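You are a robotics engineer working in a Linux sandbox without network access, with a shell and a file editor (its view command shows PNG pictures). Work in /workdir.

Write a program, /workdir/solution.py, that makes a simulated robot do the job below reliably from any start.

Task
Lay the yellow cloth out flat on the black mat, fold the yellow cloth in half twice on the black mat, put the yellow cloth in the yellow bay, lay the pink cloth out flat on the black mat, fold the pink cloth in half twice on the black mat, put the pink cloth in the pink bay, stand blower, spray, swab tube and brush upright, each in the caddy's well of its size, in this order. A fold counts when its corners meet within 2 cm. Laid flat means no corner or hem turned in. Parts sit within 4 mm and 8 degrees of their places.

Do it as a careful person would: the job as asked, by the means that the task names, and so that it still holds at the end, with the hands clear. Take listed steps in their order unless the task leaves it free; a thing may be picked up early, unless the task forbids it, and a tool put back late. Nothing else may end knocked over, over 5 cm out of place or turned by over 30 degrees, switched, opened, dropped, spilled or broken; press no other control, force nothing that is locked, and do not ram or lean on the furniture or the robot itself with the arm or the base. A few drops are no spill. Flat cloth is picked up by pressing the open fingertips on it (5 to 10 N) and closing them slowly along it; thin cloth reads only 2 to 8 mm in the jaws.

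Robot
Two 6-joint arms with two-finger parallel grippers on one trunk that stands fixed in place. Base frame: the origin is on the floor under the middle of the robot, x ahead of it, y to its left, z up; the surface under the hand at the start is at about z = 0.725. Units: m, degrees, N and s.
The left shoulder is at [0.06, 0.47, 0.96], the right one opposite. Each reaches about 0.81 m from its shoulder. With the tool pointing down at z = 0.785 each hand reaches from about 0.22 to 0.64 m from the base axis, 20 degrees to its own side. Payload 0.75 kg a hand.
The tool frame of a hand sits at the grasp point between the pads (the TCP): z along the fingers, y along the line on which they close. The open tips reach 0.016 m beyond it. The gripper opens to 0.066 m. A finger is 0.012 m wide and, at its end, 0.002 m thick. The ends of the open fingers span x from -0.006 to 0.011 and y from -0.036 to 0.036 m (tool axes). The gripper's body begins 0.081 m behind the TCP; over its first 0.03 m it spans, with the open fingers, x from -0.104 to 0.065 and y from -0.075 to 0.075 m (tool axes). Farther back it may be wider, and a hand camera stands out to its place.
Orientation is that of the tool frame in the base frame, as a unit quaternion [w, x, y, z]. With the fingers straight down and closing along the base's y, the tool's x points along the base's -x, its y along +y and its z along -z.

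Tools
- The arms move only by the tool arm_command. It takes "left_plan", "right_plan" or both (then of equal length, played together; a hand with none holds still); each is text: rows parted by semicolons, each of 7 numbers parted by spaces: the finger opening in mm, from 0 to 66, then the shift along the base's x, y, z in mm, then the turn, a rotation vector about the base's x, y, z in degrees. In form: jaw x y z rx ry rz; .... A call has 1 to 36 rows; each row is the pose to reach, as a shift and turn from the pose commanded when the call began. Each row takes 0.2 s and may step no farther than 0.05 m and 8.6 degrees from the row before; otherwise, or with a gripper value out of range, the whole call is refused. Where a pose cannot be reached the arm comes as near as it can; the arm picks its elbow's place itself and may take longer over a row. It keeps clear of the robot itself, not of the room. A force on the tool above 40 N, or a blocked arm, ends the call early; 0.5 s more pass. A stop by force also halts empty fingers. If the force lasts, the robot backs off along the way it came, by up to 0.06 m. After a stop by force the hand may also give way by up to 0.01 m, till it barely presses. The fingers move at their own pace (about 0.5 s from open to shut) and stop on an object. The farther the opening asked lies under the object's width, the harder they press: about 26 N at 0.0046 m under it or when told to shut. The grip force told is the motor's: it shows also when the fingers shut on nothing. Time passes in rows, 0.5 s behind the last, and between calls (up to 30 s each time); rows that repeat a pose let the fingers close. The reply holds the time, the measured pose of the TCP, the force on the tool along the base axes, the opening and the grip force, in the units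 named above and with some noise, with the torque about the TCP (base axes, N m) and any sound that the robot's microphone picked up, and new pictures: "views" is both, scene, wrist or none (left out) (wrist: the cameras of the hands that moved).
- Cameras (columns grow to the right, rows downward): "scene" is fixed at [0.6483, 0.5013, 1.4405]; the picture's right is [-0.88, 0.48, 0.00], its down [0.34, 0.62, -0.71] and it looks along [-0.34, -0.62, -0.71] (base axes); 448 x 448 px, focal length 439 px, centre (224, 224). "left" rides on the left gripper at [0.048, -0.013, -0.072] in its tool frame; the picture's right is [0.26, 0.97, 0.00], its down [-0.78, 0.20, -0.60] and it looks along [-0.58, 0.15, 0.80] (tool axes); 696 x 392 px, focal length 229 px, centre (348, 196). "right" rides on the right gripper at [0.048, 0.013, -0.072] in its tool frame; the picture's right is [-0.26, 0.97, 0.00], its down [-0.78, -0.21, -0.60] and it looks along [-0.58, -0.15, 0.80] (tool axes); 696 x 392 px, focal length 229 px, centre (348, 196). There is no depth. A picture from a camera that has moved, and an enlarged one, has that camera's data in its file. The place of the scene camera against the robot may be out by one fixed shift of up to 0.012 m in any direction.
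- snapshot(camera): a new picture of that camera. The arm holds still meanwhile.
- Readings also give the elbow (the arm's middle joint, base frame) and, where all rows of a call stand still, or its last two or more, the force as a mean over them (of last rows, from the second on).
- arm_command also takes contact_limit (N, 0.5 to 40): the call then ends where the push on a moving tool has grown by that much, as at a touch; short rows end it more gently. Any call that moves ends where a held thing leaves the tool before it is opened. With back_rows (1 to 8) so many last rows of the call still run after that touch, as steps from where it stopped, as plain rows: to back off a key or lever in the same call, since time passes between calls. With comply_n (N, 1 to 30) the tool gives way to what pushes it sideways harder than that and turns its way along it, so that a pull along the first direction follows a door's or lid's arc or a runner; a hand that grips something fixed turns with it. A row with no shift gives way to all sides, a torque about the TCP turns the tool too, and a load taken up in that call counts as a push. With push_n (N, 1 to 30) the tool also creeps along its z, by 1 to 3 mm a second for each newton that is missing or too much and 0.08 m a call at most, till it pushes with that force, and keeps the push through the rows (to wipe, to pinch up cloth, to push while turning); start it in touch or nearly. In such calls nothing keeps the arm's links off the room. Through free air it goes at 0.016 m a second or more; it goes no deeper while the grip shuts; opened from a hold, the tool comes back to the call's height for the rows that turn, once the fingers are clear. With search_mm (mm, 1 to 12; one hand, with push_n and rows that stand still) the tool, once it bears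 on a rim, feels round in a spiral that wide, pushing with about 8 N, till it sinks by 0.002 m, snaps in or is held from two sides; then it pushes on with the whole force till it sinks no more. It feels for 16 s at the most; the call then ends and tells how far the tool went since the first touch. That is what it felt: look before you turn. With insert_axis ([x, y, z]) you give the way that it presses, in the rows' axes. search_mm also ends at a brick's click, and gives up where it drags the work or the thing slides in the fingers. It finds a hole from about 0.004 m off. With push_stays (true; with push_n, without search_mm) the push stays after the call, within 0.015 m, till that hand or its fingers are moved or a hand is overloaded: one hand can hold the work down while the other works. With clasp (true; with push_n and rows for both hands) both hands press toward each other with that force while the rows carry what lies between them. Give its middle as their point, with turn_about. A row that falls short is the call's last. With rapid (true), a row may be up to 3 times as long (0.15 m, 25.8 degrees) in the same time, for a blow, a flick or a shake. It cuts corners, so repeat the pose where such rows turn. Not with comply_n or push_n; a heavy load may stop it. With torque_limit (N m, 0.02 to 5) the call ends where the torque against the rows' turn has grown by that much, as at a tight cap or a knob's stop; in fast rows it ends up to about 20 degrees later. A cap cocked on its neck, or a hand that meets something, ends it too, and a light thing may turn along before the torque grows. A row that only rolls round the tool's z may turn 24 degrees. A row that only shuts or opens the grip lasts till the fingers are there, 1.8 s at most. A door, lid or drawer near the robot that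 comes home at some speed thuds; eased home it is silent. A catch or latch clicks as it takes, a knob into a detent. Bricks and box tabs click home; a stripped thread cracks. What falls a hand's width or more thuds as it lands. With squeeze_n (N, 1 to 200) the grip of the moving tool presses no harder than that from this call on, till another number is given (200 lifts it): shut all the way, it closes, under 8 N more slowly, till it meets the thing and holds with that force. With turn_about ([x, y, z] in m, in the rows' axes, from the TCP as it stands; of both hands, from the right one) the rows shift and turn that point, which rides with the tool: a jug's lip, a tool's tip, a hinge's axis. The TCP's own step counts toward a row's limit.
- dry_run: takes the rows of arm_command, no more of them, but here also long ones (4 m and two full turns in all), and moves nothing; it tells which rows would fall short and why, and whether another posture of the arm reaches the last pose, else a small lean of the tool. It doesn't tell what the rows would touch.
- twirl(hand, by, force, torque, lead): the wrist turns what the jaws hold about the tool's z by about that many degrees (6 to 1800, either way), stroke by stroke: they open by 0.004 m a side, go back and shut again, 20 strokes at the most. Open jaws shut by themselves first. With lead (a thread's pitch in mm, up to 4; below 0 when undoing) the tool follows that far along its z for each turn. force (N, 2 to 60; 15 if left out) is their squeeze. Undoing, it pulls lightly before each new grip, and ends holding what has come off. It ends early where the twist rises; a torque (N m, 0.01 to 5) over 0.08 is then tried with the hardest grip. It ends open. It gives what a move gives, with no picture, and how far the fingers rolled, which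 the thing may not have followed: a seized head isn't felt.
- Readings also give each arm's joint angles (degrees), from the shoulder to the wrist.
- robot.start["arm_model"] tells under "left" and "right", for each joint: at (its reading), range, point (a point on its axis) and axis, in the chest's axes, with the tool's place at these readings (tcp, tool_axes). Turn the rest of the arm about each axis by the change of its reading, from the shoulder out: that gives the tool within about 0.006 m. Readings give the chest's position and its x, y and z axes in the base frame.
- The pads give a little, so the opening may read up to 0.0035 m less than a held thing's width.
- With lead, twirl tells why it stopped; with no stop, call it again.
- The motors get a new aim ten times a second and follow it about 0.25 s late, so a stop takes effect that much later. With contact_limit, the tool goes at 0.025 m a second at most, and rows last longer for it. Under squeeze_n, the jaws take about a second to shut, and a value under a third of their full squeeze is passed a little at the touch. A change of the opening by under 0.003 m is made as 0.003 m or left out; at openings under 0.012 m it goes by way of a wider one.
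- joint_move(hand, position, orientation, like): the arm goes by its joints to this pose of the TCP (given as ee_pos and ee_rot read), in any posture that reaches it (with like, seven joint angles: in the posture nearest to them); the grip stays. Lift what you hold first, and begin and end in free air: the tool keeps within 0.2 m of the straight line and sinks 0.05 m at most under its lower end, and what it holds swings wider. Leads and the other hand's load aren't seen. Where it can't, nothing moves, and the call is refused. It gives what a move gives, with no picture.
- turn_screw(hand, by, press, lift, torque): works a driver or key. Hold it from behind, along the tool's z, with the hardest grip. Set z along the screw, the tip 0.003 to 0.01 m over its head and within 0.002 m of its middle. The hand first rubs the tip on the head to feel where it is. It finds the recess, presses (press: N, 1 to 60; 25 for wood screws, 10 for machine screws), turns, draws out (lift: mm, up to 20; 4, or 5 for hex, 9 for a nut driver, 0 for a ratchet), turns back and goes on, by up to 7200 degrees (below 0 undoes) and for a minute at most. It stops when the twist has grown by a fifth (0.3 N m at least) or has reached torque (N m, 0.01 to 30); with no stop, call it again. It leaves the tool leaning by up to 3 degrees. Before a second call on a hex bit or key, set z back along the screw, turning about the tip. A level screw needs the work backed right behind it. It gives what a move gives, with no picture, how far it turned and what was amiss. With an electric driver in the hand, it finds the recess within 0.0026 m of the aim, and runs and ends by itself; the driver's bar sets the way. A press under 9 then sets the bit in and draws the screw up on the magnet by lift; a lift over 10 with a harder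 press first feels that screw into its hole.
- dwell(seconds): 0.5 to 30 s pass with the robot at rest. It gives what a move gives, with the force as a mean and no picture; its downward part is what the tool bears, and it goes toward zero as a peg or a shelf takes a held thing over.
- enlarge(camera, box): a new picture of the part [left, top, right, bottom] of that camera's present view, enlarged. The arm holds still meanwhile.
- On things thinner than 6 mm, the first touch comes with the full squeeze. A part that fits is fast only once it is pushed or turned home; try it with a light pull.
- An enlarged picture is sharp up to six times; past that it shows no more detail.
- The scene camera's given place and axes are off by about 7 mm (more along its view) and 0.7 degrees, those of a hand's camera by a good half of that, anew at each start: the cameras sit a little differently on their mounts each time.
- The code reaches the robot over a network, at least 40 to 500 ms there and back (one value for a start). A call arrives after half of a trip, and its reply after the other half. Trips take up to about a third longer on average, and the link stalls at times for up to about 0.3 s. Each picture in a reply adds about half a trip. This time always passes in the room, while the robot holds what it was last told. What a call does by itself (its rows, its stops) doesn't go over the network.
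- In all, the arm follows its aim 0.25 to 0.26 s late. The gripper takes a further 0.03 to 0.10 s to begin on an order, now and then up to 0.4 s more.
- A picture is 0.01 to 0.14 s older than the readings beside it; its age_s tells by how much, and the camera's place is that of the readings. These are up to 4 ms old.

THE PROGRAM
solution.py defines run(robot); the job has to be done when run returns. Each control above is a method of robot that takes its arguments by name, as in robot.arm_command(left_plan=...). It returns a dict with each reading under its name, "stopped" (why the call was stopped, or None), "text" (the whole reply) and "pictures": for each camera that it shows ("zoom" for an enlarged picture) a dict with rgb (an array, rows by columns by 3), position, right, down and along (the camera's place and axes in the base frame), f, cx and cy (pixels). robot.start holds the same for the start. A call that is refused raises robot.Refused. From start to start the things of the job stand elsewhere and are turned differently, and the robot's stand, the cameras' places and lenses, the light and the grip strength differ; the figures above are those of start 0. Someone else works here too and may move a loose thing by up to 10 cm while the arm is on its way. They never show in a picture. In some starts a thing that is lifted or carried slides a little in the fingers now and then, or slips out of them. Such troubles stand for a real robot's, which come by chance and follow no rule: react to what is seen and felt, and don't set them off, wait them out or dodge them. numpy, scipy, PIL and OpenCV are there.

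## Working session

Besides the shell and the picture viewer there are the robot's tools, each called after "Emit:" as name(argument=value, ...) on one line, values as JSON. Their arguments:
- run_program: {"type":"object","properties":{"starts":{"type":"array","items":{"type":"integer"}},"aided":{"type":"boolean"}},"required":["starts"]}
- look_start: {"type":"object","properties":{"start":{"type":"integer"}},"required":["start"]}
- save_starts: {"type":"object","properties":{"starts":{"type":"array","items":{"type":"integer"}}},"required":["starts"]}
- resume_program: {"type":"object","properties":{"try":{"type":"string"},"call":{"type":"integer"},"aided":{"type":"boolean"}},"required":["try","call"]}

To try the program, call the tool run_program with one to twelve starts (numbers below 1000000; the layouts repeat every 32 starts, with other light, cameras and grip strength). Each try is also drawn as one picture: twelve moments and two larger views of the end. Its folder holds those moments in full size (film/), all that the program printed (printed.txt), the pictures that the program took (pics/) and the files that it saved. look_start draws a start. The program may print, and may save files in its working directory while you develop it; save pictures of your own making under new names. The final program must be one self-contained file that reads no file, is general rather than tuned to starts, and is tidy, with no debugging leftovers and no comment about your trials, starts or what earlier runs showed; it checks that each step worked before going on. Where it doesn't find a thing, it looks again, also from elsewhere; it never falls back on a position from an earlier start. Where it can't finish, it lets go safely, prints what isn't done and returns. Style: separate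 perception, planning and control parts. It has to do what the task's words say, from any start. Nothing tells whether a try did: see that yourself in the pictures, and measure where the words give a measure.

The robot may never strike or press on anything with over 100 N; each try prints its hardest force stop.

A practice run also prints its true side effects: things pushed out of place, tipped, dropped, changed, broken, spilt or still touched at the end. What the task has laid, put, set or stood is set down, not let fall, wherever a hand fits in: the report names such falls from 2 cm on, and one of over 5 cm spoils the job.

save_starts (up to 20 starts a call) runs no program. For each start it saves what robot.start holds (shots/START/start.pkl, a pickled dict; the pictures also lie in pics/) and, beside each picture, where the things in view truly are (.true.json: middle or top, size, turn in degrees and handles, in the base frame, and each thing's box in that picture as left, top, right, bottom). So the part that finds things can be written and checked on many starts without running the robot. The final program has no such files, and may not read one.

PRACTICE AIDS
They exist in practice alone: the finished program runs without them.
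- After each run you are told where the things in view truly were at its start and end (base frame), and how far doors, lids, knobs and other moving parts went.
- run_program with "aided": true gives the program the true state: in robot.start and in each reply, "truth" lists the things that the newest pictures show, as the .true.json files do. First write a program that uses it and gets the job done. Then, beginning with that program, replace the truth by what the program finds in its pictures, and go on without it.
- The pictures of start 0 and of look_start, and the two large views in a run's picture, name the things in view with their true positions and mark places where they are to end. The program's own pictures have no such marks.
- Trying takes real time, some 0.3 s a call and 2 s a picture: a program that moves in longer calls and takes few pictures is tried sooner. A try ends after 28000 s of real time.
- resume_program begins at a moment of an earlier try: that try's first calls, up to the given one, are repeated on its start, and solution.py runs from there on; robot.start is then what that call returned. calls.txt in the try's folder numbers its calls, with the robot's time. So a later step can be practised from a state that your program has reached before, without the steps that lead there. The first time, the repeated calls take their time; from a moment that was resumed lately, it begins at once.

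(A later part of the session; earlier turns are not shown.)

```bash
cd /workdir; for n in 084_start1100 084_start1104 084_start1108 081_start902 081_start910 081_start911 081_start907; do grep -B2 -A2 "STOP.*force" runs/$n/dbg.txt | cut -c1-230; echo; done; grep -h "STOP" runs/084_start110[0-4]/dbg.txt | cut -c1-200; head -20 runs/084_start1102/dbg.txt | cut -c1-200
```

```text
[278 536s] closing error {'left': ([0.4, -5.5, 5.4], [10.9, -1.7, -1.3]), 'right': ([-13.5, 4.7, 5.7], [11.0, -0.7, -1.3])}
[278 536s] shut {'left': ([339, 16, 732], [-4.3, 3.2, 8.3], 3.1), 'right': ([312, -120, 731], [-22.2, -15.4, 28.6], 21.6)}
[279 537s] STOP stopped in row 1 (right hand): the force on the tool passed its limit at 40 N (the readings are from after the stop); the commanded pose is now the measured one time: 536.7
left_ee_pos: [0.3335, 0.0174, 0.7479]
left_ee_rot: [0.163, 0.755, 0.619, -0.142]

[320 537s] closing error {'left': ([0.8, -1.2, 0.6], [10.9, 1.5, -1.3]), 'right': ([-13.3, 3.9, 2.5], [11.0, -0.4, -1.3])}
[320 537s] shut {'left': ([344, 37, 728], [-4.2, 2.4, 8.0], 2.4), 'right': ([315, -175, 728], [-19.3, -9.3, 24.8], 21.4)}
[321 538s] STOP stopped in row 2 (right hand): the force on the tool passed its limit at 40 N (the readings are from after the stop); the commanded pose is now the measured one time: 538.0
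left_ee_pos: [0.3373, 0.041, 0.7431]
left_ee_rot: [0.014, 0.676, 0.736, 0.029]

[184 305s] spread {'left': 'yaw 8 lean 6', 'right': 'yaw 14 lean 13'}
[194 321s] pressed {'left': ([487, 54, 727], [0.9, -1.3, 8.9], 35.6), 'right': ([297, 24, 728], [-0.6, 1.4, 9.3], 36.3)}
[195 323s] STOP stopped in row 6 (left hand): the force on the tool passed its limit at 40 N (the readings are from after the stop); the commanded pose is now the measured one time: 322.9
left_ee_pos: [0.4864, 0.0531, 0.7457]
left_ee_rot: [0.017, -0.106, 0.994, -0.032]

[293 479s] closing error {'left': ([-2.5, -6.0, 3.6], [11.0, -0.1, -1.3]), 'right': ([-9.4, 3.1, 3.4], [11.0, -0.6, -1.3])}
[293 479s] shut {'left': ([307, 32, 729], [-5.3, 3.4, 11.2], 2.2), 'right': ([294, -176, 728], [-14.8, -6.6, 21.9], 8.6)}
[294 480s] STOP stopped in row 2 (right hand): the force on the tool passed its limit at 40 N (the readings are from after the stop); the commanded pose is now the measured one time: 479.8
left_ee_pos: [0.3094, 0.0254, 0.7431]
left_ee_rot: [0.047, 0.729, 0.683, 0.032]
--
[311 509s] spread {'left': 'yaw 1 lean 6', 'right': 'yaw 1 lean 4'}
[319 521s] pressed {'left': ([483, 47, 729], [0.4, -0.6, 8.6], 35.6), 'right': ([284, 34, 725], [0.8, 4.0, 7.8], 35.6)}
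[320 522s] STOP stopped in row 5 (left hand): the force on the tool passed its limit at 40 N (the readings are from after the stop); the commanded pose is now the measured one time: 522.0
left_ee_pos: [0.4869, 0.0431, 0.7436]
left_ee_rot: [0.049, 0.0, 0.999, -0.021]

[137 232s] spread {'left': 'yaw -97 lean 4', 'right': 'yaw 95 lean 13'}
[148 249s] pressed {'left': ([328, -21, 728], [1.1, -2.3, 9.5], 35.5), 'right': ([304, -233, 730], [-2.8, -3.0, 9.3], 35.7)}
[149 251s] STOP stopped in row 6 (right hand): the force on the tool passed its limit at 40 N (the readings are from after the stop); the commanded pose is now the measured one time: 250.8
left_ee_pos: [0.3329, -0.0209, 0.7455]
left_ee_rot: [0.026, 0.751, 0.658, 0.037]

[246 452s] spread {'left': 'yaw -92 lean 4', 'right': 'yaw 88 lean 13'}
[256 467s] pressed {'left': ([305, 20, 729], [0.6, -0.1, 9.3], 36.0), 'right': ([306, -189, 729], [-1.2, -0.5, 7.3], 36.0)}
[257 469s] STOP stopped in row 6 (right hand): the force on the tool passed its limit at 40 N (the readings are from after the stop); the commanded pose is now the measured one time: 469.0
left_ee_pos: [0.2896, 0.0104, 0.7448]
left_ee_rot: [0.022, 0.741, 0.671, 0.012]

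[213 360s] drag {'left': 'yaw -70 lean 5'}
[223 374s] pressed {'left': ([347, 272, 727], [-0.4, 0.9, 10.4], 41.8)}
[224 375s] STOP stopped in row 4 (left hand): the force on the tool passed its limit at 40 N (the readings are from after the stop); the commanded pose is now the measured one time: 375.1
left_ee_pos: [0.3469, 0.2692, 0.742]
left_ee_rot: [0.027, 0.604, 0.796, 0.038]

[65 118s] STOP stopped in row 2 (left hand): the held thing left the tool; the commanded pose is now the measured one time: 117.7
[279 537s] STOP stopped in row 1 (right hand): the force on the tool passed its limit at 40 N (the readings are from after the stop); the commanded pose is now the measured one time: 536.7
[284 552s] STOP None time: 551.5
[24 30s] STOP None time: 30.1
[38 45s] STOP None time: 44.6
[92 133s] STOP None time: 132.6
[94 134s] STOP None time: 134.2
[326 585s] STOP stopped in row 3 (left hand): the held thing left the tool; the commanded pose is now the measured one time: 584.6
[50 76s] STOP None time: 75.5
[56 84s] STOP None time: 84.0
[321 538s] STOP stopped in row 2 (right hand): the force on the tool passed its limit at 40 N (the readings are from after the stop); the commanded pose is now the measured one time: 538.0
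[2 3s] mat 0.156718447804451 [ 0.28 -0.34  0.  ]
[2 3s] caddy 0.1466592401266098 [ 0.485 -0.4    0.   ]
[24 30s] STOP None time: 30.1
left_ee_pos: [0.2378, -0.0564, 1.0364]
left_ee_rot: [0.036, 0.592, 0.805, -0.019]
left_ft_force: [0.4, -0.5, 0.4]
left_ft_torque: [0.01, -0.01, -0.03]
left_width: 0.0
left_grip_force: 23.9

[38 45s] STOP None time: 44.6
left_ee_pos: [0.2338, -0.0947, 0.9814]
left_ee_rot: [0.05, 0.668, 0.741, -0.047]
left_ft_force: [-0.9, 3.0, -0.3]
left_ft_torque: [-0.04, 0.0, 0.01]
left_width: 0.0
left_grip_force: 24.2
le
[40 49s] calibrated [72, 639] 490 [[1.2, 0.9, 0.2, 2.1, -1.3, -1.0], [0.7, -0.0, -0.0, 2.5, 0.2, -2.2], [306.7, -317.5, 28.2], [477.8, -407.7, 25.9]]
[43 61s] mat 0.10499999672174454 [ 0.47  -0.165  0.   ]
```

```bash
cd /workdir; sed -n 1,284p src/b_perception.py
```

```text
# --------------------------------------------------------------------------------------
# Perception: cameras and calibration
# --------------------------------------------------------------------------------------
class Calibration:
    """What is amiss in the readings: for each arm its joints' zeros, its stand and its
    camera's mount; for the scene camera its mount; and the places of mat and caddy."""

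    SPREAD = {"joints": np.radians([1.5, 1, 1, 3, 2, 2]), "stand": [0.002] * 3,
              "mount": [0.005] * 3 + [0.007] * 3, "scene": [0.012] * 3 + [0.015] * 3, "place": [0.2, 0.2, 0.5]}

    def __init__(self, kinematics, start):
        self.kinematics = kinematics
        self.in_tool = {hand: read_pose(start, hand).inverse() @ camera_pose(start["pictures"][hand]) for hand in HANDS}
        self.forget()

    def forget(self):
        self.values = {(hand, part): np.zeros(len(self.SPREAD[part]))
                       for hand in HANDS for part in ("joints", "stand", "mount")}
        self.values["scene", "scene"] = np.zeros(6)

    def correction(self, hand, q):
        """The motion that takes a pose as read at these joint angles to the true one."""
        arm = self.kinematics[hand]
        true = arm.forward(q + self.values[hand, "joints"]).shifted(self.values[hand, "stand"])
        return true @ arm.forward(q).inverse()

    def as_read(self, hand, pose):
        """The pose that the arm reads when its tool is truly at `pose`."""
        q, _ = self.kinematics[hand].inverse(pose.shifted(-self.values[hand, "stand"]))
        return self.correction(hand, q - self.values[hand, "joints"]).inverse() @ pose

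    def mount(self, camera):
        error = self.values[camera, "scene" if camera == "scene" else "mount"]
        return Pose(error[:3], turn(error[3:]))

    def camera_in_tool(self, hand):
        return self.in_tool[hand] @ self.mount(hand)

    def place(self, thing):
        return flat_pose(*self.values[thing, "place"])


class View:
    """A picture with its camera's calibrated pose (x right, y down, z along the view)."""

    def __init__(self, picture, camera, calibration, reading):
        self.rgb, self.camera, self.calibration = picture["rgb"], camera, calibration
        self.f, self.centre = picture["f"], np.array([picture["cx"], picture["cy"]]) - 0.5
        self.as_read = camera_pose(picture)
        if camera != "scene":
            self.joints, self.opening = joint_angles(reading, camera), reading[camera + "_width"]
        self.update()

    def update(self):
        self.pose = self.as_read @ self.calibration.mount(self.camera)
        if self.camera != "scene":
            self.pose = self.calibration.correction(self.camera, self.joints) @ self.pose

    def project(self, points, pose=None):
        """Pixels and depths of points."""
        pose = pose or self.pose
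        local = (np.asarray(points) - pose.p) @ pose.R
        return self.centre + self.f * local[..., :2] / np.maximum(local[..., 2:], 1e-3), local[..., 2]

    def rays(self, pixels):
        flat = (np.asarray(pixels, float) - self.centre) / self.f
        return np.concatenate([flat, np.ones_like(flat[..., :1])], axis=-1) @ self.pose.R.T

    def on_level(self, pixels, z):
        rays = self.rays(pixels)
        return self.pose.p + rays * (z - self.pose.p[2]) / np.minimum(rays[..., 2:], -1e-3)

    def free(self, margin=4):
        """Mask of the pixels that the hand's own fingers do not cover."""
        covered = np.zeros(self.rgb.shape[:2], np.uint8)
        if self.camera != "scene":
            camera = self.calibration.camera_in_tool(self.camera)
            for side in (-1, 1):
                for section in zip(FINGER_SECTIONS, FINGER_SECTIONS[1:]):
                    corners = np.array([(x, side * (self.opening / 2 + y), z) for z, xs, ys in section
                                        for x in xs for y in ys])
                    shares = np.linspace(0, 1, 9)[:, None, None, None]
                    pixels, depth = self.project((corners[:, None] * shares + corners * (1 - shares)).reshape(-1, 3), camera)
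                    if (depth > 0.004).any():
                        cv2.fillConvexPoly(covered, cv2.convexHull(pixels[depth > 0.004].astype(np.int32)), 1)
            covered = cv2.dilate(covered, cv2.getStructuringElement(cv2.MORPH_ELLIPSE, (2 * margin + 1,) * 2))
        return covered == 0


# Cross-sections of a finger: z, the span in x and the span outward from its pad (tool axes).
FINGER_SECTIONS = [(0.0165, (-0.0065, 0.0065), (0.0, 0.003)), (-0.042, (-0.020, 0.019), (0.0, 0.022)),
                   (-0.048, (-0.03, 0.026), (0.0, 0.024)), (-0.060, (-0.04, 0.033), (0.0, 0.024)),
                   (-0.081, (-0.06, 0.033), (0.0, 0.024))]


def joint_angles(reading, hand):
    return np.radians(reading[hand + "_joint angles"])[Kinematics.MOVING]


def camera_pose(picture):
    axes = np.stack([picture["right"], picture["down"], picture["along"]], axis=1)
    return Pose(np.array(picture["position"], float), Rotation.from_matrix(axes).as_matrix())


def read_pose(reading, hand):
    w, x, y, z = reading[hand + "_ee_rot"]
    return Pose(np.array(reading[hand + "_ee_pos"], float), Rotation.from_quat([x, y, z, w]).as_matrix())


@dataclass
class Grid:
    """A plan of part of the table: rows run along the base's x, columns along its y."""

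    low: np.ndarray
    high: np.ndarray
    step: float

    @property
    def shape(self):
        return tuple(np.ceil((np.asarray(self.high) - self.low) / self.step).astype(int))

    def places(self, cells):
        return self.low + np.asarray(cells, float) * self.step

    def cells(self, places):
        return (np.asarray(places)[..., :2] - self.low) / self.step

    def points(self, z):
        flat = self.places(np.moveaxis(np.indices(self.shape), 0, -1))
        return np.concatenate([flat, np.broadcast_to(z, self.shape)[..., None]], axis=-1)

    def sample(self, view, image, z, usable=None):
        """An image of the view as it would look from above, and where it is known."""
        pixels, depth = view.project(self.points(z))
        pixels = pixels.astype(np.float32)
        usable = view.free() if usable is None else usable
        known = cv2.remap(usable.astype(np.uint8), pixels, None, cv2.INTER_NEAREST) > 0
        return cv2.remap(image, pixels, None, cv2.INTER_LINEAR, borderMode=cv2.BORDER_REPLICATE), known & (depth > 0.02)


def colour_strength(rgb, colour):
    """How strongly each pixel shows a colour: about 0 on grey, 0.3 and more on the colour."""
    r, g, b = np.moveaxis(cv2.GaussianBlur(rgb.astype(np.float32), (0, 0), 0.7), -1, 0)
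    excess = {"yellow": np.minimum(g - b - 0.25 * r, 3 * (g - 0.55 * r)) * 0.7,
              "pink": np.minimum(r - g - 0.08 * r, 4 * (b - g) + 0.35 * r),
              "green": np.minimum(g - r, 2 * (g - b)) - 0.1 * g,
              "blue": np.minimum(b - r - 0.15 * b, 3 * (b - g) + 0.1 * b),
              "orange": np.minimum(np.minimum(r - b - 0.4 * r, 3 * (0.68 * r - g)), 3 * (g - b) - 0.2 * r),
              "red": np.minimum(1.5 * (0.64 * r - np.maximum(g, b)), 3 * (b - g) + 0.6 * r)}[colour]
    return excess / (np.maximum(np.maximum(r, g), b) + 15)


def brightness(rgb):
    return np.log(cv2.GaussianBlur(rgb.astype(np.float32).mean(axis=2), (0, 0), 0.7) + 10)


@dataclass
class Outline:
    """Points along straight edges of a thing, in its own frame, with the direction in
    which the named channel of the picture rises across them."""

    thing: str
    channel: str
    points: np.ndarray
    outward: np.ndarray


def square_outline(thing, channel, centre, size, z, count):
    points, outward = [], []
    for axis, side in itertools.product((0, 1), (-1, 1)):
        normal, along = np.eye(3)[axis] * side, np.eye(3)[1 - axis]
        steps = np.linspace(-1, 1, count)[:, None] * (size[1 - axis] / 2 - 0.014)
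        points.append(at_height(centre, z) + normal * size[axis] / 2 + steps * along)
        outward.append(np.tile(normal, (count, 1)))
    return Outline(thing, channel, np.concatenate(points), np.concatenate(outward))


BAY_CENTRES = {"yellow": np.array([-BAY_PITCH / 2, 0.0]), "pink": np.array([BAY_PITCH / 2, 0.0])}
OUTLINES = [square_outline("mat", "bright", (0, 0), MAT_SIZE, MAT_Z, 30)] + [
    square_outline("caddy", colour, centre, [BAY_FRAME_INSIDE] * 2, BAY_Z, 10) for colour, centre in BAY_CENTRES.items()]


def channel_of(rgb, name):
    return brightness(rgb) * 0.5 if name == "bright" else colour_strength(rgb, name)


def search_place(view, thing):
    """Rough place (x, y, yaw) of the mat or the caddy in one view, and the contrast of
    its outline there, by trying all places and turns."""
    grid = Grid(np.array([0.05, -0.9]), np.array([0.95, 0.5]), 0.005)
    outlines = [outline for outline in OUTLINES if outline.thing == thing]
    plans = []
    for outline in outlines:
        plan, known = grid.sample(view, channel_of(view.rgb, outline.channel), outline.points[0, 2], view.free(20))
        plans.append(np.where(known, cv2.GaussianBlur(plan, (0, 0), 0.8), np.nan))
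    best, pad = (0.0, None), 60
    plans = [np.pad(plan, pad, constant_values=np.nan) for plan in plans]
    rows, columns = grid.shape
    for yaw in np.radians(np.arange(-45, 45, 5) if thing == "mat" else np.arange(-180, 180, 5)):
        frame, total, count = flat_pose(0, 0, yaw), np.zeros(grid.shape, np.float32), 0
        for outline, plan in zip(outlines, plans):
            for point, outward in zip(outline.points[1::3], outline.outward[1::3]):
                cells = (pad + np.round(frame.apply(point + outward * gap)[:2] / grid.step).astype(int) for gap in (-0.016, 0.006, 0.035))
                inner, outer, beyond = (plan[row:row + rows, column:column + columns] for row, column in cells)
                rise = outer - (inner if thing == "mat" else np.fmax(np.fmax(inner, beyond), 0.0))
                total += np.clip(np.nan_to_num(rise), -0.3, 0.3)
                count += 1
        cell = np.unravel_index(total.argmax(), total.shape)
        if total[cell] / count > best[0]:
            best = (float(total[cell] / count), np.array([*grid.places(cell), yaw]))
    return best


def match_edges(view, outline, reach):
    """Seeks each point's edge within `reach` pixels. Gives points, pixels and normals."""
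    frame = view.calibration.place(outline.thing)
    pixels, depth = view.project(frame.apply(outline.points))
    along = view.project(frame.apply(outline.points + 1e-3 * np.cross(UP, outline.outward)))[0] - pixels
    across = view.project(frame.apply(outline.points + 1e-3 * outline.outward))[0] - pixels
    normals = along[:, ::-1] * [1, -1] / (np.linalg.norm(along, axis=1, keepdims=True) + 1e-9)
    normals *= np.sign((normals * across).sum(axis=1, keepdims=True))
    steps = np.arange(-reach - 2, reach + 2.01, 0.5)
    lines = np.moveaxis((pixels[:, None] + normals[:, None] * steps[:, None])[..., ::-1], -1, 0)
    usable = ndimage.map_coordinates(view.free(max(4, int(reach))).astype(np.uint8), lines, order=0) > 0
    values = ndimage.map_coordinates(channel_of(view.rgb, outline.channel), lines, order=1, mode="nearest")
    linear = np.exp(2 * values) if outline.channel == "bright" else values
    clear = usable[:, 4:] & usable[:, :-4]
    rise, strength = (np.where(clear, v[:, 4:] - v[:, :-4], 0.0) for v in (linear, values))
    peak, row = np.clip(rise.argmax(axis=1), 1, rise.shape[1] - 2), np.arange(len(rise))
    before, top, after = (rise[row, peak + k] for k in (-1, 0, 1))
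    good = (depth > 0.03) & (strength[row, peak] > 0.1) & (before > 0) & (after > 0) & (top >= np.maximum(before, after))
    offset = steps[2:-2][peak] + 0.25 * (before - after) / np.minimum(before - 2 * top + after, -1e-9)
    return outline.points[good], (pixels + normals * offset[:, None])[good], normals[good]


def fit_outlines(calibration, views, unknowns, reaches, outlines=OUTLINES):
    """Adjusts the named values so that the outlines fall on their edges in the views.
    Gives the number of edge points that then fit within a pixel."""
    spread = np.concatenate([calibration.SPREAD[part] for _, part in unknowns])
    expected = np.concatenate([calibration.values[key] * (key[1] == "place") for key in unknowns])
    ends = np.cumsum([len(calibration.values[key]) for key in unknowns])[:-1]

    def misses(scaled, matches):
        calibration.values.update(zip(unknowns, np.split(expected + scaled * spread, ends)))
        for view in views:
            view.update()
        frames = {outline.thing: calibration.place(outline.thing) for outline in outlines}
        return np.concatenate([((view.project(frames[thing].apply(points))[0] - pixels) * normals).sum(axis=1)
                               for view, thing, points, pixels, normals in matches])

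    scaled = (np.concatenate([calibration.values[key] for key in unknowns]) - expected) / spread
    for reach in reaches:
        for view in views:
            view.update()
        matches = [(view, outline.thing, *match_edges(view, outline, reach)) for view in views for outline in outlines]
        scale = max(reach / 5, 0.4)
        for _ in range(3):
            miss = misses(scaled, matches)
            weight = 1 / np.sqrt(1 + (miss / scale) ** 2) / max(scale, 1.0)
            slope = np.stack([(misses(scaled + 1e-4 * step, matches) - miss) / 1e-4 for step in np.eye(len(scaled))], axis=1)
            slope *= weight[:, None]
            scaled = scaled - np.linalg.solve(slope.T @ slope + np.eye(len(scaled)), slope.T @ (miss * weight) + scaled)
        miss = misses(scaled, matches)
    return int((np.abs(miss) < 1.0).sum())


def fit_calibration(calibration, views, rough_mat):
    """Fits all to each hand's views, beginning with a rough place of the mat. Gives whether it fits well."""
    mat, caddy = ("mat", "place"), ("caddy", "place")
    errors = {hand: [(hand, part) for part in ("joints", "mount", "stand")] for hand in HANDS}
    calibration.values[mat] = rough_mat
    fit_outlines(calibration, views["right"], [mat], (32, 24, 16), OUTLINES[:1])
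    for hand in ("right", "left"):
        for count, reaches in ((3, (24, 14, 8)), (6, (14, 5)), (len(views[hand]), (10, 4))):
            fit_outlines(calibration, views[hand][:count], errors[hand] + [mat] * (hand == "right"), reaches, OUTLINES[:1])
    calibration.values[caddy] = max((search_place(view, "caddy") for view in views["right"]), key=lambda found: found[0])[1]
    fit_outlines(calibration, views["right"], [caddy], (8, 4), OUTLINES[1:])
    fit_outlines(calibration, views["left"] + views["right"], errors["left"] + errors["right"] + [mat, caddy], (6, 4, 2))
    fitting = [fit_outlines(calibration, views[hand], errors[hand], (2,)) for hand in HANDS]
    on_caddy = sum(len(match_edges(view, outline, 1.5)[0]) for view in views["right"] for outline in OUTLINES[1:])
    dbg("calibrated", fitting, on_caddy, [np.round(v * (57.3 if k[1] == "joints" else 1000), 1).tolist() for k, v in calibration.values.items() if k[1] in ("joints", "place")])  #dbg
    return min(fitting) > 300 and on_caddy > 150
```

```bash
cd /workdir && wc -l src/*.py && cat src/e_job2.py
```

```text
   188 src/a_geometry.py
   284 src/b_perception.py
   251 src/b_perception2.py
   221 src/b_perception3.py
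    91 src/c_planning.py
   511 src/c_planning2.py
   103 src/c_planning3.py
   299 src/d_control.py
    56 src/e_job.py
   317 src/e_job2.py
   221 src/e_job3.py
    24 src/f_run.py
  2566 total


# --------------------------------------------------------------------------------------
# The job: one cloth
# --------------------------------------------------------------------------------------
class ClothJob:
    """Lays one cloth flat, folds it twice and puts it in its bay, looking after each move."""

    MOVES = 30

    def __init__(self, rig, colour):
        self.rig, self.colour = rig, colour
        self.other_colour = next(other for other in BAY_CENTRES if other != colour)
        self.table = Table(rig.kinematics, rig.calibration.place("mat"), rig.calibration.place("caddy"), np.zeros((0, 2)))
        self.bay = self.table.caddy.apply(at_height(BAY_CENTRES[colour], 0.0))[:2]
        self.history, self.expected = History(), None

    def silhouette(self, view, grid, colour):
        return cloth_silhouette(view, colour, grid, barred=over_caddy(self.table.caddy, grid.points(0.0), 0.003))

    def places_to_look(self):
        """Where the cloth should be, then where the scene camera shows it, then all over the table."""
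        if self.expected is not None:
            yield self.expected
        self.rig.rest(*HANDS)
        shape = self.silhouette(self.rig.look("scene"), Grid(np.array([0.15, -0.6]), np.array([0.8, 0.55]), 0.002), self.colour)
        if shape:
            yield shape.centre
        yield from (self.table.on_mat(0.0, y) for y in (0.0, 0.25, 0.45))

    def find(self, cover=0.16):
        """The cloth's silhouette, from a viewpoint that shows all of it."""
        for centre in self.places_to_look():
            best = None
            for attempt in range(3):
                hand = "left" if centre[1] > (0.08 if attempt < 2 else -0.05) else "right"
                view, grid = self.rig.survey(hand, centre, cover + 0.02 * attempt, 0.07)
                shape = self.silhouette(view, grid, self.colour)
                if shape is None:
                    break
                shape.view = view  #dbg
                best = min(best or shape, shape, key=lambda found: found.hidden)
                if shape.hidden < 0.015:
                    break
                dbg("hidden", shape.hidden); draw(shape, view, "hidden")  #dbg
                centre = (shape.rim.min(axis=0) + shape.rim.max(axis=0)) / 2
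            if best:
                other = self.silhouette(view, grid, self.other_colour)
                self.table.other_cloth = other.rim if other else self.table.other_cloth
                self.expected = best.centre
                report(self, best); checkpoint(self, 'see')  #dbg
                return best
        raise Unfinished(f"the {self.colour} cloth was not found")

    def lies_open(self, quad):
        """Whether the cloth lies on the mat and open but for its very edges."""
        dbg("quad", mm(quad.lengths), "dent bulge blunt skew margin", mm([quad.dent, quad.bulge, quad.blunt, quad.skew, quad.margin_on(self.table.mat, MAT_SIZE)]), mm(quad.blunts))  #dbg
        return (np.all(np.abs(quad.lengths - CLOTH_SIDE + 0.018) < 0.034) and quad.skew < 0.035 and quad.dent < 0.035
                and quad.blunt < 0.04 and quad.margin_on(self.table.mat, MAT_SIZE) > -0.015)

    def stroke_out(self, plan):
        if plan:
            hand, stroke = plan
            if self.rig.approach({hand: stroke}):
                self.rig.iron({hand: stroke})
            self.rig.withdraw([hand])

    def iron(self, sheet):
        """Strokes out the edges that are turned up or in. Gives the sheet as it then lies."""
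        tried = []
        for _ in range(2):
            lacks = plan_ironing(find_lacks(sheet), tried)
            offsets(self, sheet, "iron"); dbg("lacks", [(each.rank, mm(each.depth)) for each in lacks])  #dbg
            plans = list(filter(None, [ironing_stroke(self.table, lack) for lack in lacks]))
            if not plans or not self.lies_open(sheet):
                break
            tried += lacks
            draw(sheet.shape, sheet.shape.view, "iron", [(s.pose.tip[:2], s.pose.tip[:2] + 1.8 * s.drift[:2]) for _, s in plans])  #dbg
            for plan in plans:
                self.stroke_out(plan)
            sheet = Quad(self.find())
        return sheet

    def lay_flat(self):
        """Spreads the cloth by ever better corners, and irons it, till it lies flat on the mat."""
        best_area, idle, tolerance = 0.0, 0, 0.012
        for _ in range(self.MOVES):
            sheet = Quad(self.find())
            if self.table.is_crowded and self.make_room():
                continue
            if self.lies_open(sheet):
                sheet = self.iron(sheet)
                worst = max(lack.depth for lack in find_lacks(sheet))
                dbg("worst", mm(worst))  #dbg
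                if worst < tolerance and sheet.skew < 0.02 and sheet.margin_on(self.table.mat, MAT_SIZE) > -0.008:
                    return sheet
                if worst >= tolerance:
                    self.history.tucked, self.history.trail = True, None
                tolerance += 0.001
            shape = sheet.shape
            best_area, idle = (shape.area, 0) if shape.area > best_area + 0.003 else (best_area, idle + 1)
            self.history.in_vain = idle > 0 and shape.area < 0.8 * CLOTH_SIDE ** 2
            stuck = idle > 3 and self.history.in_vain
            spread = None if stuck else plan_spread(self.table, shape, self.history)
            if spread:
                show(shape, "spread", spread.grasps, spread.handles)  #dbg
                (self.lay_by_hem if spread.lay else self.spread)(spread)
                continue
            drag = plan_drag(self.table, shape, self.history)
            if drag is None:
                raise Unfinished(f"the {self.colour} cloth is out of reach")
            show(shape, "drag", {drag.hand: drag.grasp}, {drag.hand: drag.handle})  #dbg
            self.drag(drag)
            best_area, idle = 0.0, 0
        raise Unfinished(f"the {self.colour} cloth could not be laid flat")

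    def make_room(self):
        """Drags the other cloth away from the mat. Gives whether it could be reached."""
        other = ClothJob(self.rig, self.other_colour)
        other.expected = self.table.other_cloth.mean(axis=0)
        shape = other.find()
        plan = plan_drag(other.table, shape, other.history, aside=True) or plan_drag(other.table, shape, other.history)
        if plan:
            show(shape, "drag", {plan.hand: plan.grasp}, {plan.hand: plan.handle}); dbg("ROOM")  #dbg
            other.drag(plan)
            self.table.other_cloth, self.history = np.zeros((0, 2)), History()
        return plan is not None

    def take(self, grasps, handles):
        """Takes hold and lifts a little. If a hand is empty, lets go again and notes where."""
        rig = self.rig
        if len(rig.take(grasps)) == len(grasps):
            rig.shift({hand: 0.025 * UP for hand in grasps}, speed=0.08)
            state(rig, grasps, "lifted")  #dbg
        empty = [hand for hand in grasps if hand not in rig.holding(grasps) or rig.jaw[hand] > 0]
        if empty:
            dbg("MISSED", empty)  #dbg
            self.history.missed += [handles[hand].point for hand in empty]
            rig.let_go(grasps)
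        return not empty

    def set_down(self, hands):
        """After a move was cut short: lowers whatever the hands hold on to the table."""
        rig = self.rig
        dbg("SET DOWN")  #dbg
        ends = {hand: rig.pose(hand) for hand in hands}
        aside = at_height(self.table.on_mat(0.0, 0.05) - np.mean([pose.tip[:2] for pose in ends.values()], axis=0), 0.0)
        for height in (max(0.82, *(pose.tip[2] for pose in ends.values())), MAT_Z + 0.035):
            rig.follow({hand: leaning_into_reach(rig.kinematics[hand], tip_pose(at_height(pose.tip + aside, height), pose.R))
                        for hand, pose in ends.items()}, speed=0.12)
        rig.let_go(hands)
        self.history, self.expected = History(), self.table.on_mat(0.0, 0.05)

    def drag(self, plan):
        rig, hand = self.rig, plan.hand
        if not self.take({hand: plan.grasp}, {hand: plan.handle}):
            return
        if rig.pursue({hand: plan.rise}, pause=2) or rig.pursue({hand: plan.lay}):
            return self.set_down([hand])
        rig.let_go([hand])
        start, end = plan.rise[-1].tip[:2], plan.lay[-1].tip[:2]
        self.history = History(unit(start - end), [end] * int(plan.handle.merit > 0.9))
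        self.expected = end + 0.15 * self.history.trail

    def tauten(self, span, now):
        """Draws the hands apart till the cloth between them is taut. Gives its length, or None."""
        rig, now = self.rig, now.copy()
        length = span_state({hand: rig.pose(hand) for hand in HANDS})[4]
        for step in range(10):
            now[4] += 0.022
            stop = rig.follow(span.paths([now]), speed=0.07, pause=1)
            before, length = length, span_state({hand: rig.pose(hand) for hand in HANDS})[4]
            pull = (rig.force("right") - rig.force("left"))[:2] @ direction(now[3])
            dbg("tauten", mm([now[4], length, length - before]), round(pull, 1))  #dbg
            if stop or len(rig.holding(HANDS)) < 2 or length > 0.34:
                break
            if pull > 16 or step and length - before < 0.01:
                return length - 0.004
        return None

    def spread(self, plan):
        """Hangs the cloth from both hands, draws it taut and trails it out."""
        rig, span = self.rig, plan.span
        if not self.take(plan.grasps, plan.handles):
            return
        *up, hanging = rise(self.table, {hand: rig.pose(hand) for hand in HANDS})
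        if rig.pursue(span.paths([*up, hanging])):
            return self.set_down(HANDS)
        taut = self.tauten(span, hanging)
        length = taut or span_state({hand: rig.pose(hand) for hand in HANDS})[4]
        start, *lay = outward_lay(self.table, length)
        state(rig, HANDS, "taut neat False")  #dbg
        if (rig.pursue(span.paths(between([*hanging[:4], length, 0.0], start, 3)), pause=3)
                or rig.pursue(span.paths(lay), speed=0.15, pause=1)):
            return self.set_down(HANDS)
        ends = [rig.pose(hand).tip[:2] for hand in HANDS if plan.handles[hand].merit > 0.9]
        rig.let_go(HANDS)
        self.history = History(direction(180), ends, doubled=taut is not None and taut > 0.255)
        self.expected = lay[-1][:2] + 0.115 * self.history.trail

    def lay_by_hem(self, plan):
        """Hangs the cloth from the ends of a hem and trails it on to the mat."""
        rig, span, (start, *lay) = self.rig, plan.span, plan.lay
        if not self.take(plan.grasps, plan.handles):
            return
        if rig.pursue(span.paths(rise(self.table, {hand: rig.pose(hand) for hand in HANDS}, plan.lay) + [start]), pause=5):
            return self.set_down(HANDS)
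        rig.settle(HANDS, 0.002, 2, (0, 0, 1))
        state(rig, HANDS, "taut neat %s" % ("In" if lay[-1][0] < start[0] else "Out"))  #dbg
        if rig.pursue(span.paths(lay), speed=0.15, pause=1):
            return self.set_down(HANDS)
        state(rig, HANDS, "laid")  #dbg
        onward = unit(lay[-1][:2] - start[:2])
        self.unroll({hand: unit(onward + 0.27 * side * direction(start[3])) for hand, side in SIDES.items()})
        self.history, self.expected = History(direction(180)), lay[-1][:2] - 0.1 * onward

    def unroll(self, ways):
        """Lets go of an edge that was trailed to its place, and strokes out what the fingers had rolled up."""
        rig = self.rig
        strokes = unrolling_strokes(rig.kinematics, {hand: rig.pose(hand) for hand in ways}, ways)
        dbg("unroll", list(strokes))  #dbg
        rig.grip({hand: 34.0 for hand in ways})
        rig.shift({hand: 0.03 * UP for hand in ways}, speed=0.1)
        if strokes:
            rig.iron(strokes)
        rig.withdraw(ways)

    def sweep_off(self, span, lay):
        """Opens the hands a little and goes on, so that the trailing fingers lay down what was held."""
        now, onward = lay[-1], np.array([*unit(lay[-1][:2] - lay[-2][:2]), 0.0, 0.0, 0.0, 0.0])
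        self.rig.grip({hand: 26.0 for hand in HANDS})
        self.rig.follow(span.paths([now + 0.03 * onward + [0, 0, 0.002, 0, 0, 0],
                                    now + 0.04 * onward + [0, 0, 0.05, 0, 0.03, -now[5]]]), speed=0.08)
        self.rig.withdraw(HANDS)

    def fold_lengthwise(self, sheet):
        """Lifts the cloth by the middles of its side hems and trails it on to the mat, doubled."""
        rig = self.rig
        plan = plan_first_fold(self.table, sheet, self.bay)
        if plan is None:
            return None
        grasps, span, end = plan
        show(sheet.shape, "fold1", grasps)  #dbg
        if len(rig.take(grasps)) < 2:
            rig.let_go(HANDS)
            return None
        up, lay = first_fold_states(span_state({hand: rig.pose(hand) for hand in HANDS}), end)
        if rig.pursue(span.paths(up), speed=0.1, pause=2) or rig.pursue(span.paths(lay), speed=0.1, pause=1):
            self.set_down(HANDS)
            return None
        state(rig, HANDS, "laid")  #dbg
        self.sweep_off(span, lay)
        self.expected = lay[-1][:2] + [0.055, 0.0]
        strip = Quad(self.find(0.14))
        dbg("strip", mm(strip.lengths), "dent bulge blunt skew margin", mm([strip.dent, strip.bulge, strip.blunt, strip.skew, strip.margin_on(self.table.mat, MAT_SIZE)]))  #dbg
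        show(strip.shape, "strip", {}); offsets(self, strip, "strip"); checkpoint(self, "strip")  #dbg
        return strip if is_neat_strip(strip) else None

    def fold_across(self, strip):
        """Scoops up both layers of the strip's right end and turns that half over on to the left one."""
        rig, hand = self.rig, "right"
        arm = rig.kinematics[hand]
        grasp = next(iter(scoops(arm, at_height(strip.rim_at(0), MAT_Z), strip.inward(0), 33.0, 7.5, drift=0.014)), None)
        if grasp is None or not rig.take({hand: grasp}):
            rig.let_go([hand])
            return None
        along = unit(strip.middle_of(2) - strip.middle_of(0))
        if rig.pursue({hand: second_fold_path(arm, grasp, strip.middle_of(2) - 0.022 * along)}, speed=0.1, pause=1):
            self.set_down([hand])
            return None
        rig.settle([hand], 0.003, 2)
        state(rig, [hand], "laid")  #dbg
        self.unroll({hand: along})
        rig.look("scene"); spread_of(self.colour)  #dbg
        self.stroke_out(ironing_stroke(self.table, Lack(strip.corners[2] + 0.004 * left_of(along), direction(heading(along) - 30), 0.03, 0)))
        self.expected = strip.centre + 0.06 * along
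        packet = Quad(self.find(0.1))
        dbg("packet", mm(packet.lengths), "dent bulge blunt skew margin", mm([packet.dent, packet.bulge, packet.blunt, packet.skew, packet.margin_on(self.table.mat, MAT_SIZE)]))  #dbg
        show(packet.shape, "packet", {}); offsets(self, packet, "packet"); checkpoint(self, "packet")  #dbg
        return packet

    def stow(self, packet):
        """Draws the folded cloth by its fold, low over the caddy's wall, into its bay."""
        rig, hand = self.rig, "right"
        arm = rig.kinematics[hand]
        grasp = next(iter(scoops(arm, at_height(packet.middle_of(0), MAT_Z), packet.inward(0), 32.0, 12.0, drift=0.014, force=7.0)), None)
        if grasp is None or not rig.take({hand: grasp}):
            rig.let_go([hand])
            return False
        way, sweep = stowing_paths(arm, grasp, rig.pose(hand).tip[:2], self.bay, self.table.caddy)
        if rig.pursue({hand: way}, speed=0.08, pause=1):
            self.set_down([hand])
            return False
        rig.settle([hand], 0.003, 2)
        state(rig, [hand], "laid")  #dbg
        rig.grip({hand: 22.0})
        rig.follow({hand: sweep}, speed=0.06)
        view, grid = rig.survey(hand, self.bay, 0.085, 0.02, (0.3,))
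        dimg("bay", grid.sample(view, view.rgb, 0.735)[0]); dsave("bay", (view, grid, dict(_ST["truth"]))); spread_of(self.colour); checkpoint(self, "bay")  #dbg
        caddy = self.table.caddy
        for stroke in nudges(arm, at_height(self.bay + caddy.R[:2, :2] @ [0.025, 0.015], BAY_Z + 0.005), 0.011 * caddy.R[:2, 1])[:1]:
            rig.nudge(hand, stroke)
        view, grid = rig.survey(hand, self.bay, 0.085, 0.02, (0.3,))
        dsave("bay", (view, grid, dict(_ST["truth"]))); spread_of(self.colour)  #dbg
        return True

    def do(self):
        _ST["cloth"] = self.colour  #dbg
        for _ in range(3):
            sheet = self.lay_flat()
            checkpoint(self, "flat")  #dbg
            strip = self.fold_lengthwise(sheet)
            packet = strip and self.fold_across(strip)
            if packet and self.stow(packet):
                return
            self.history = History(direction(0), doubled=True)
        raise Unfinished(f"the {self.colour} cloth could not be folded and put in its bay")
```

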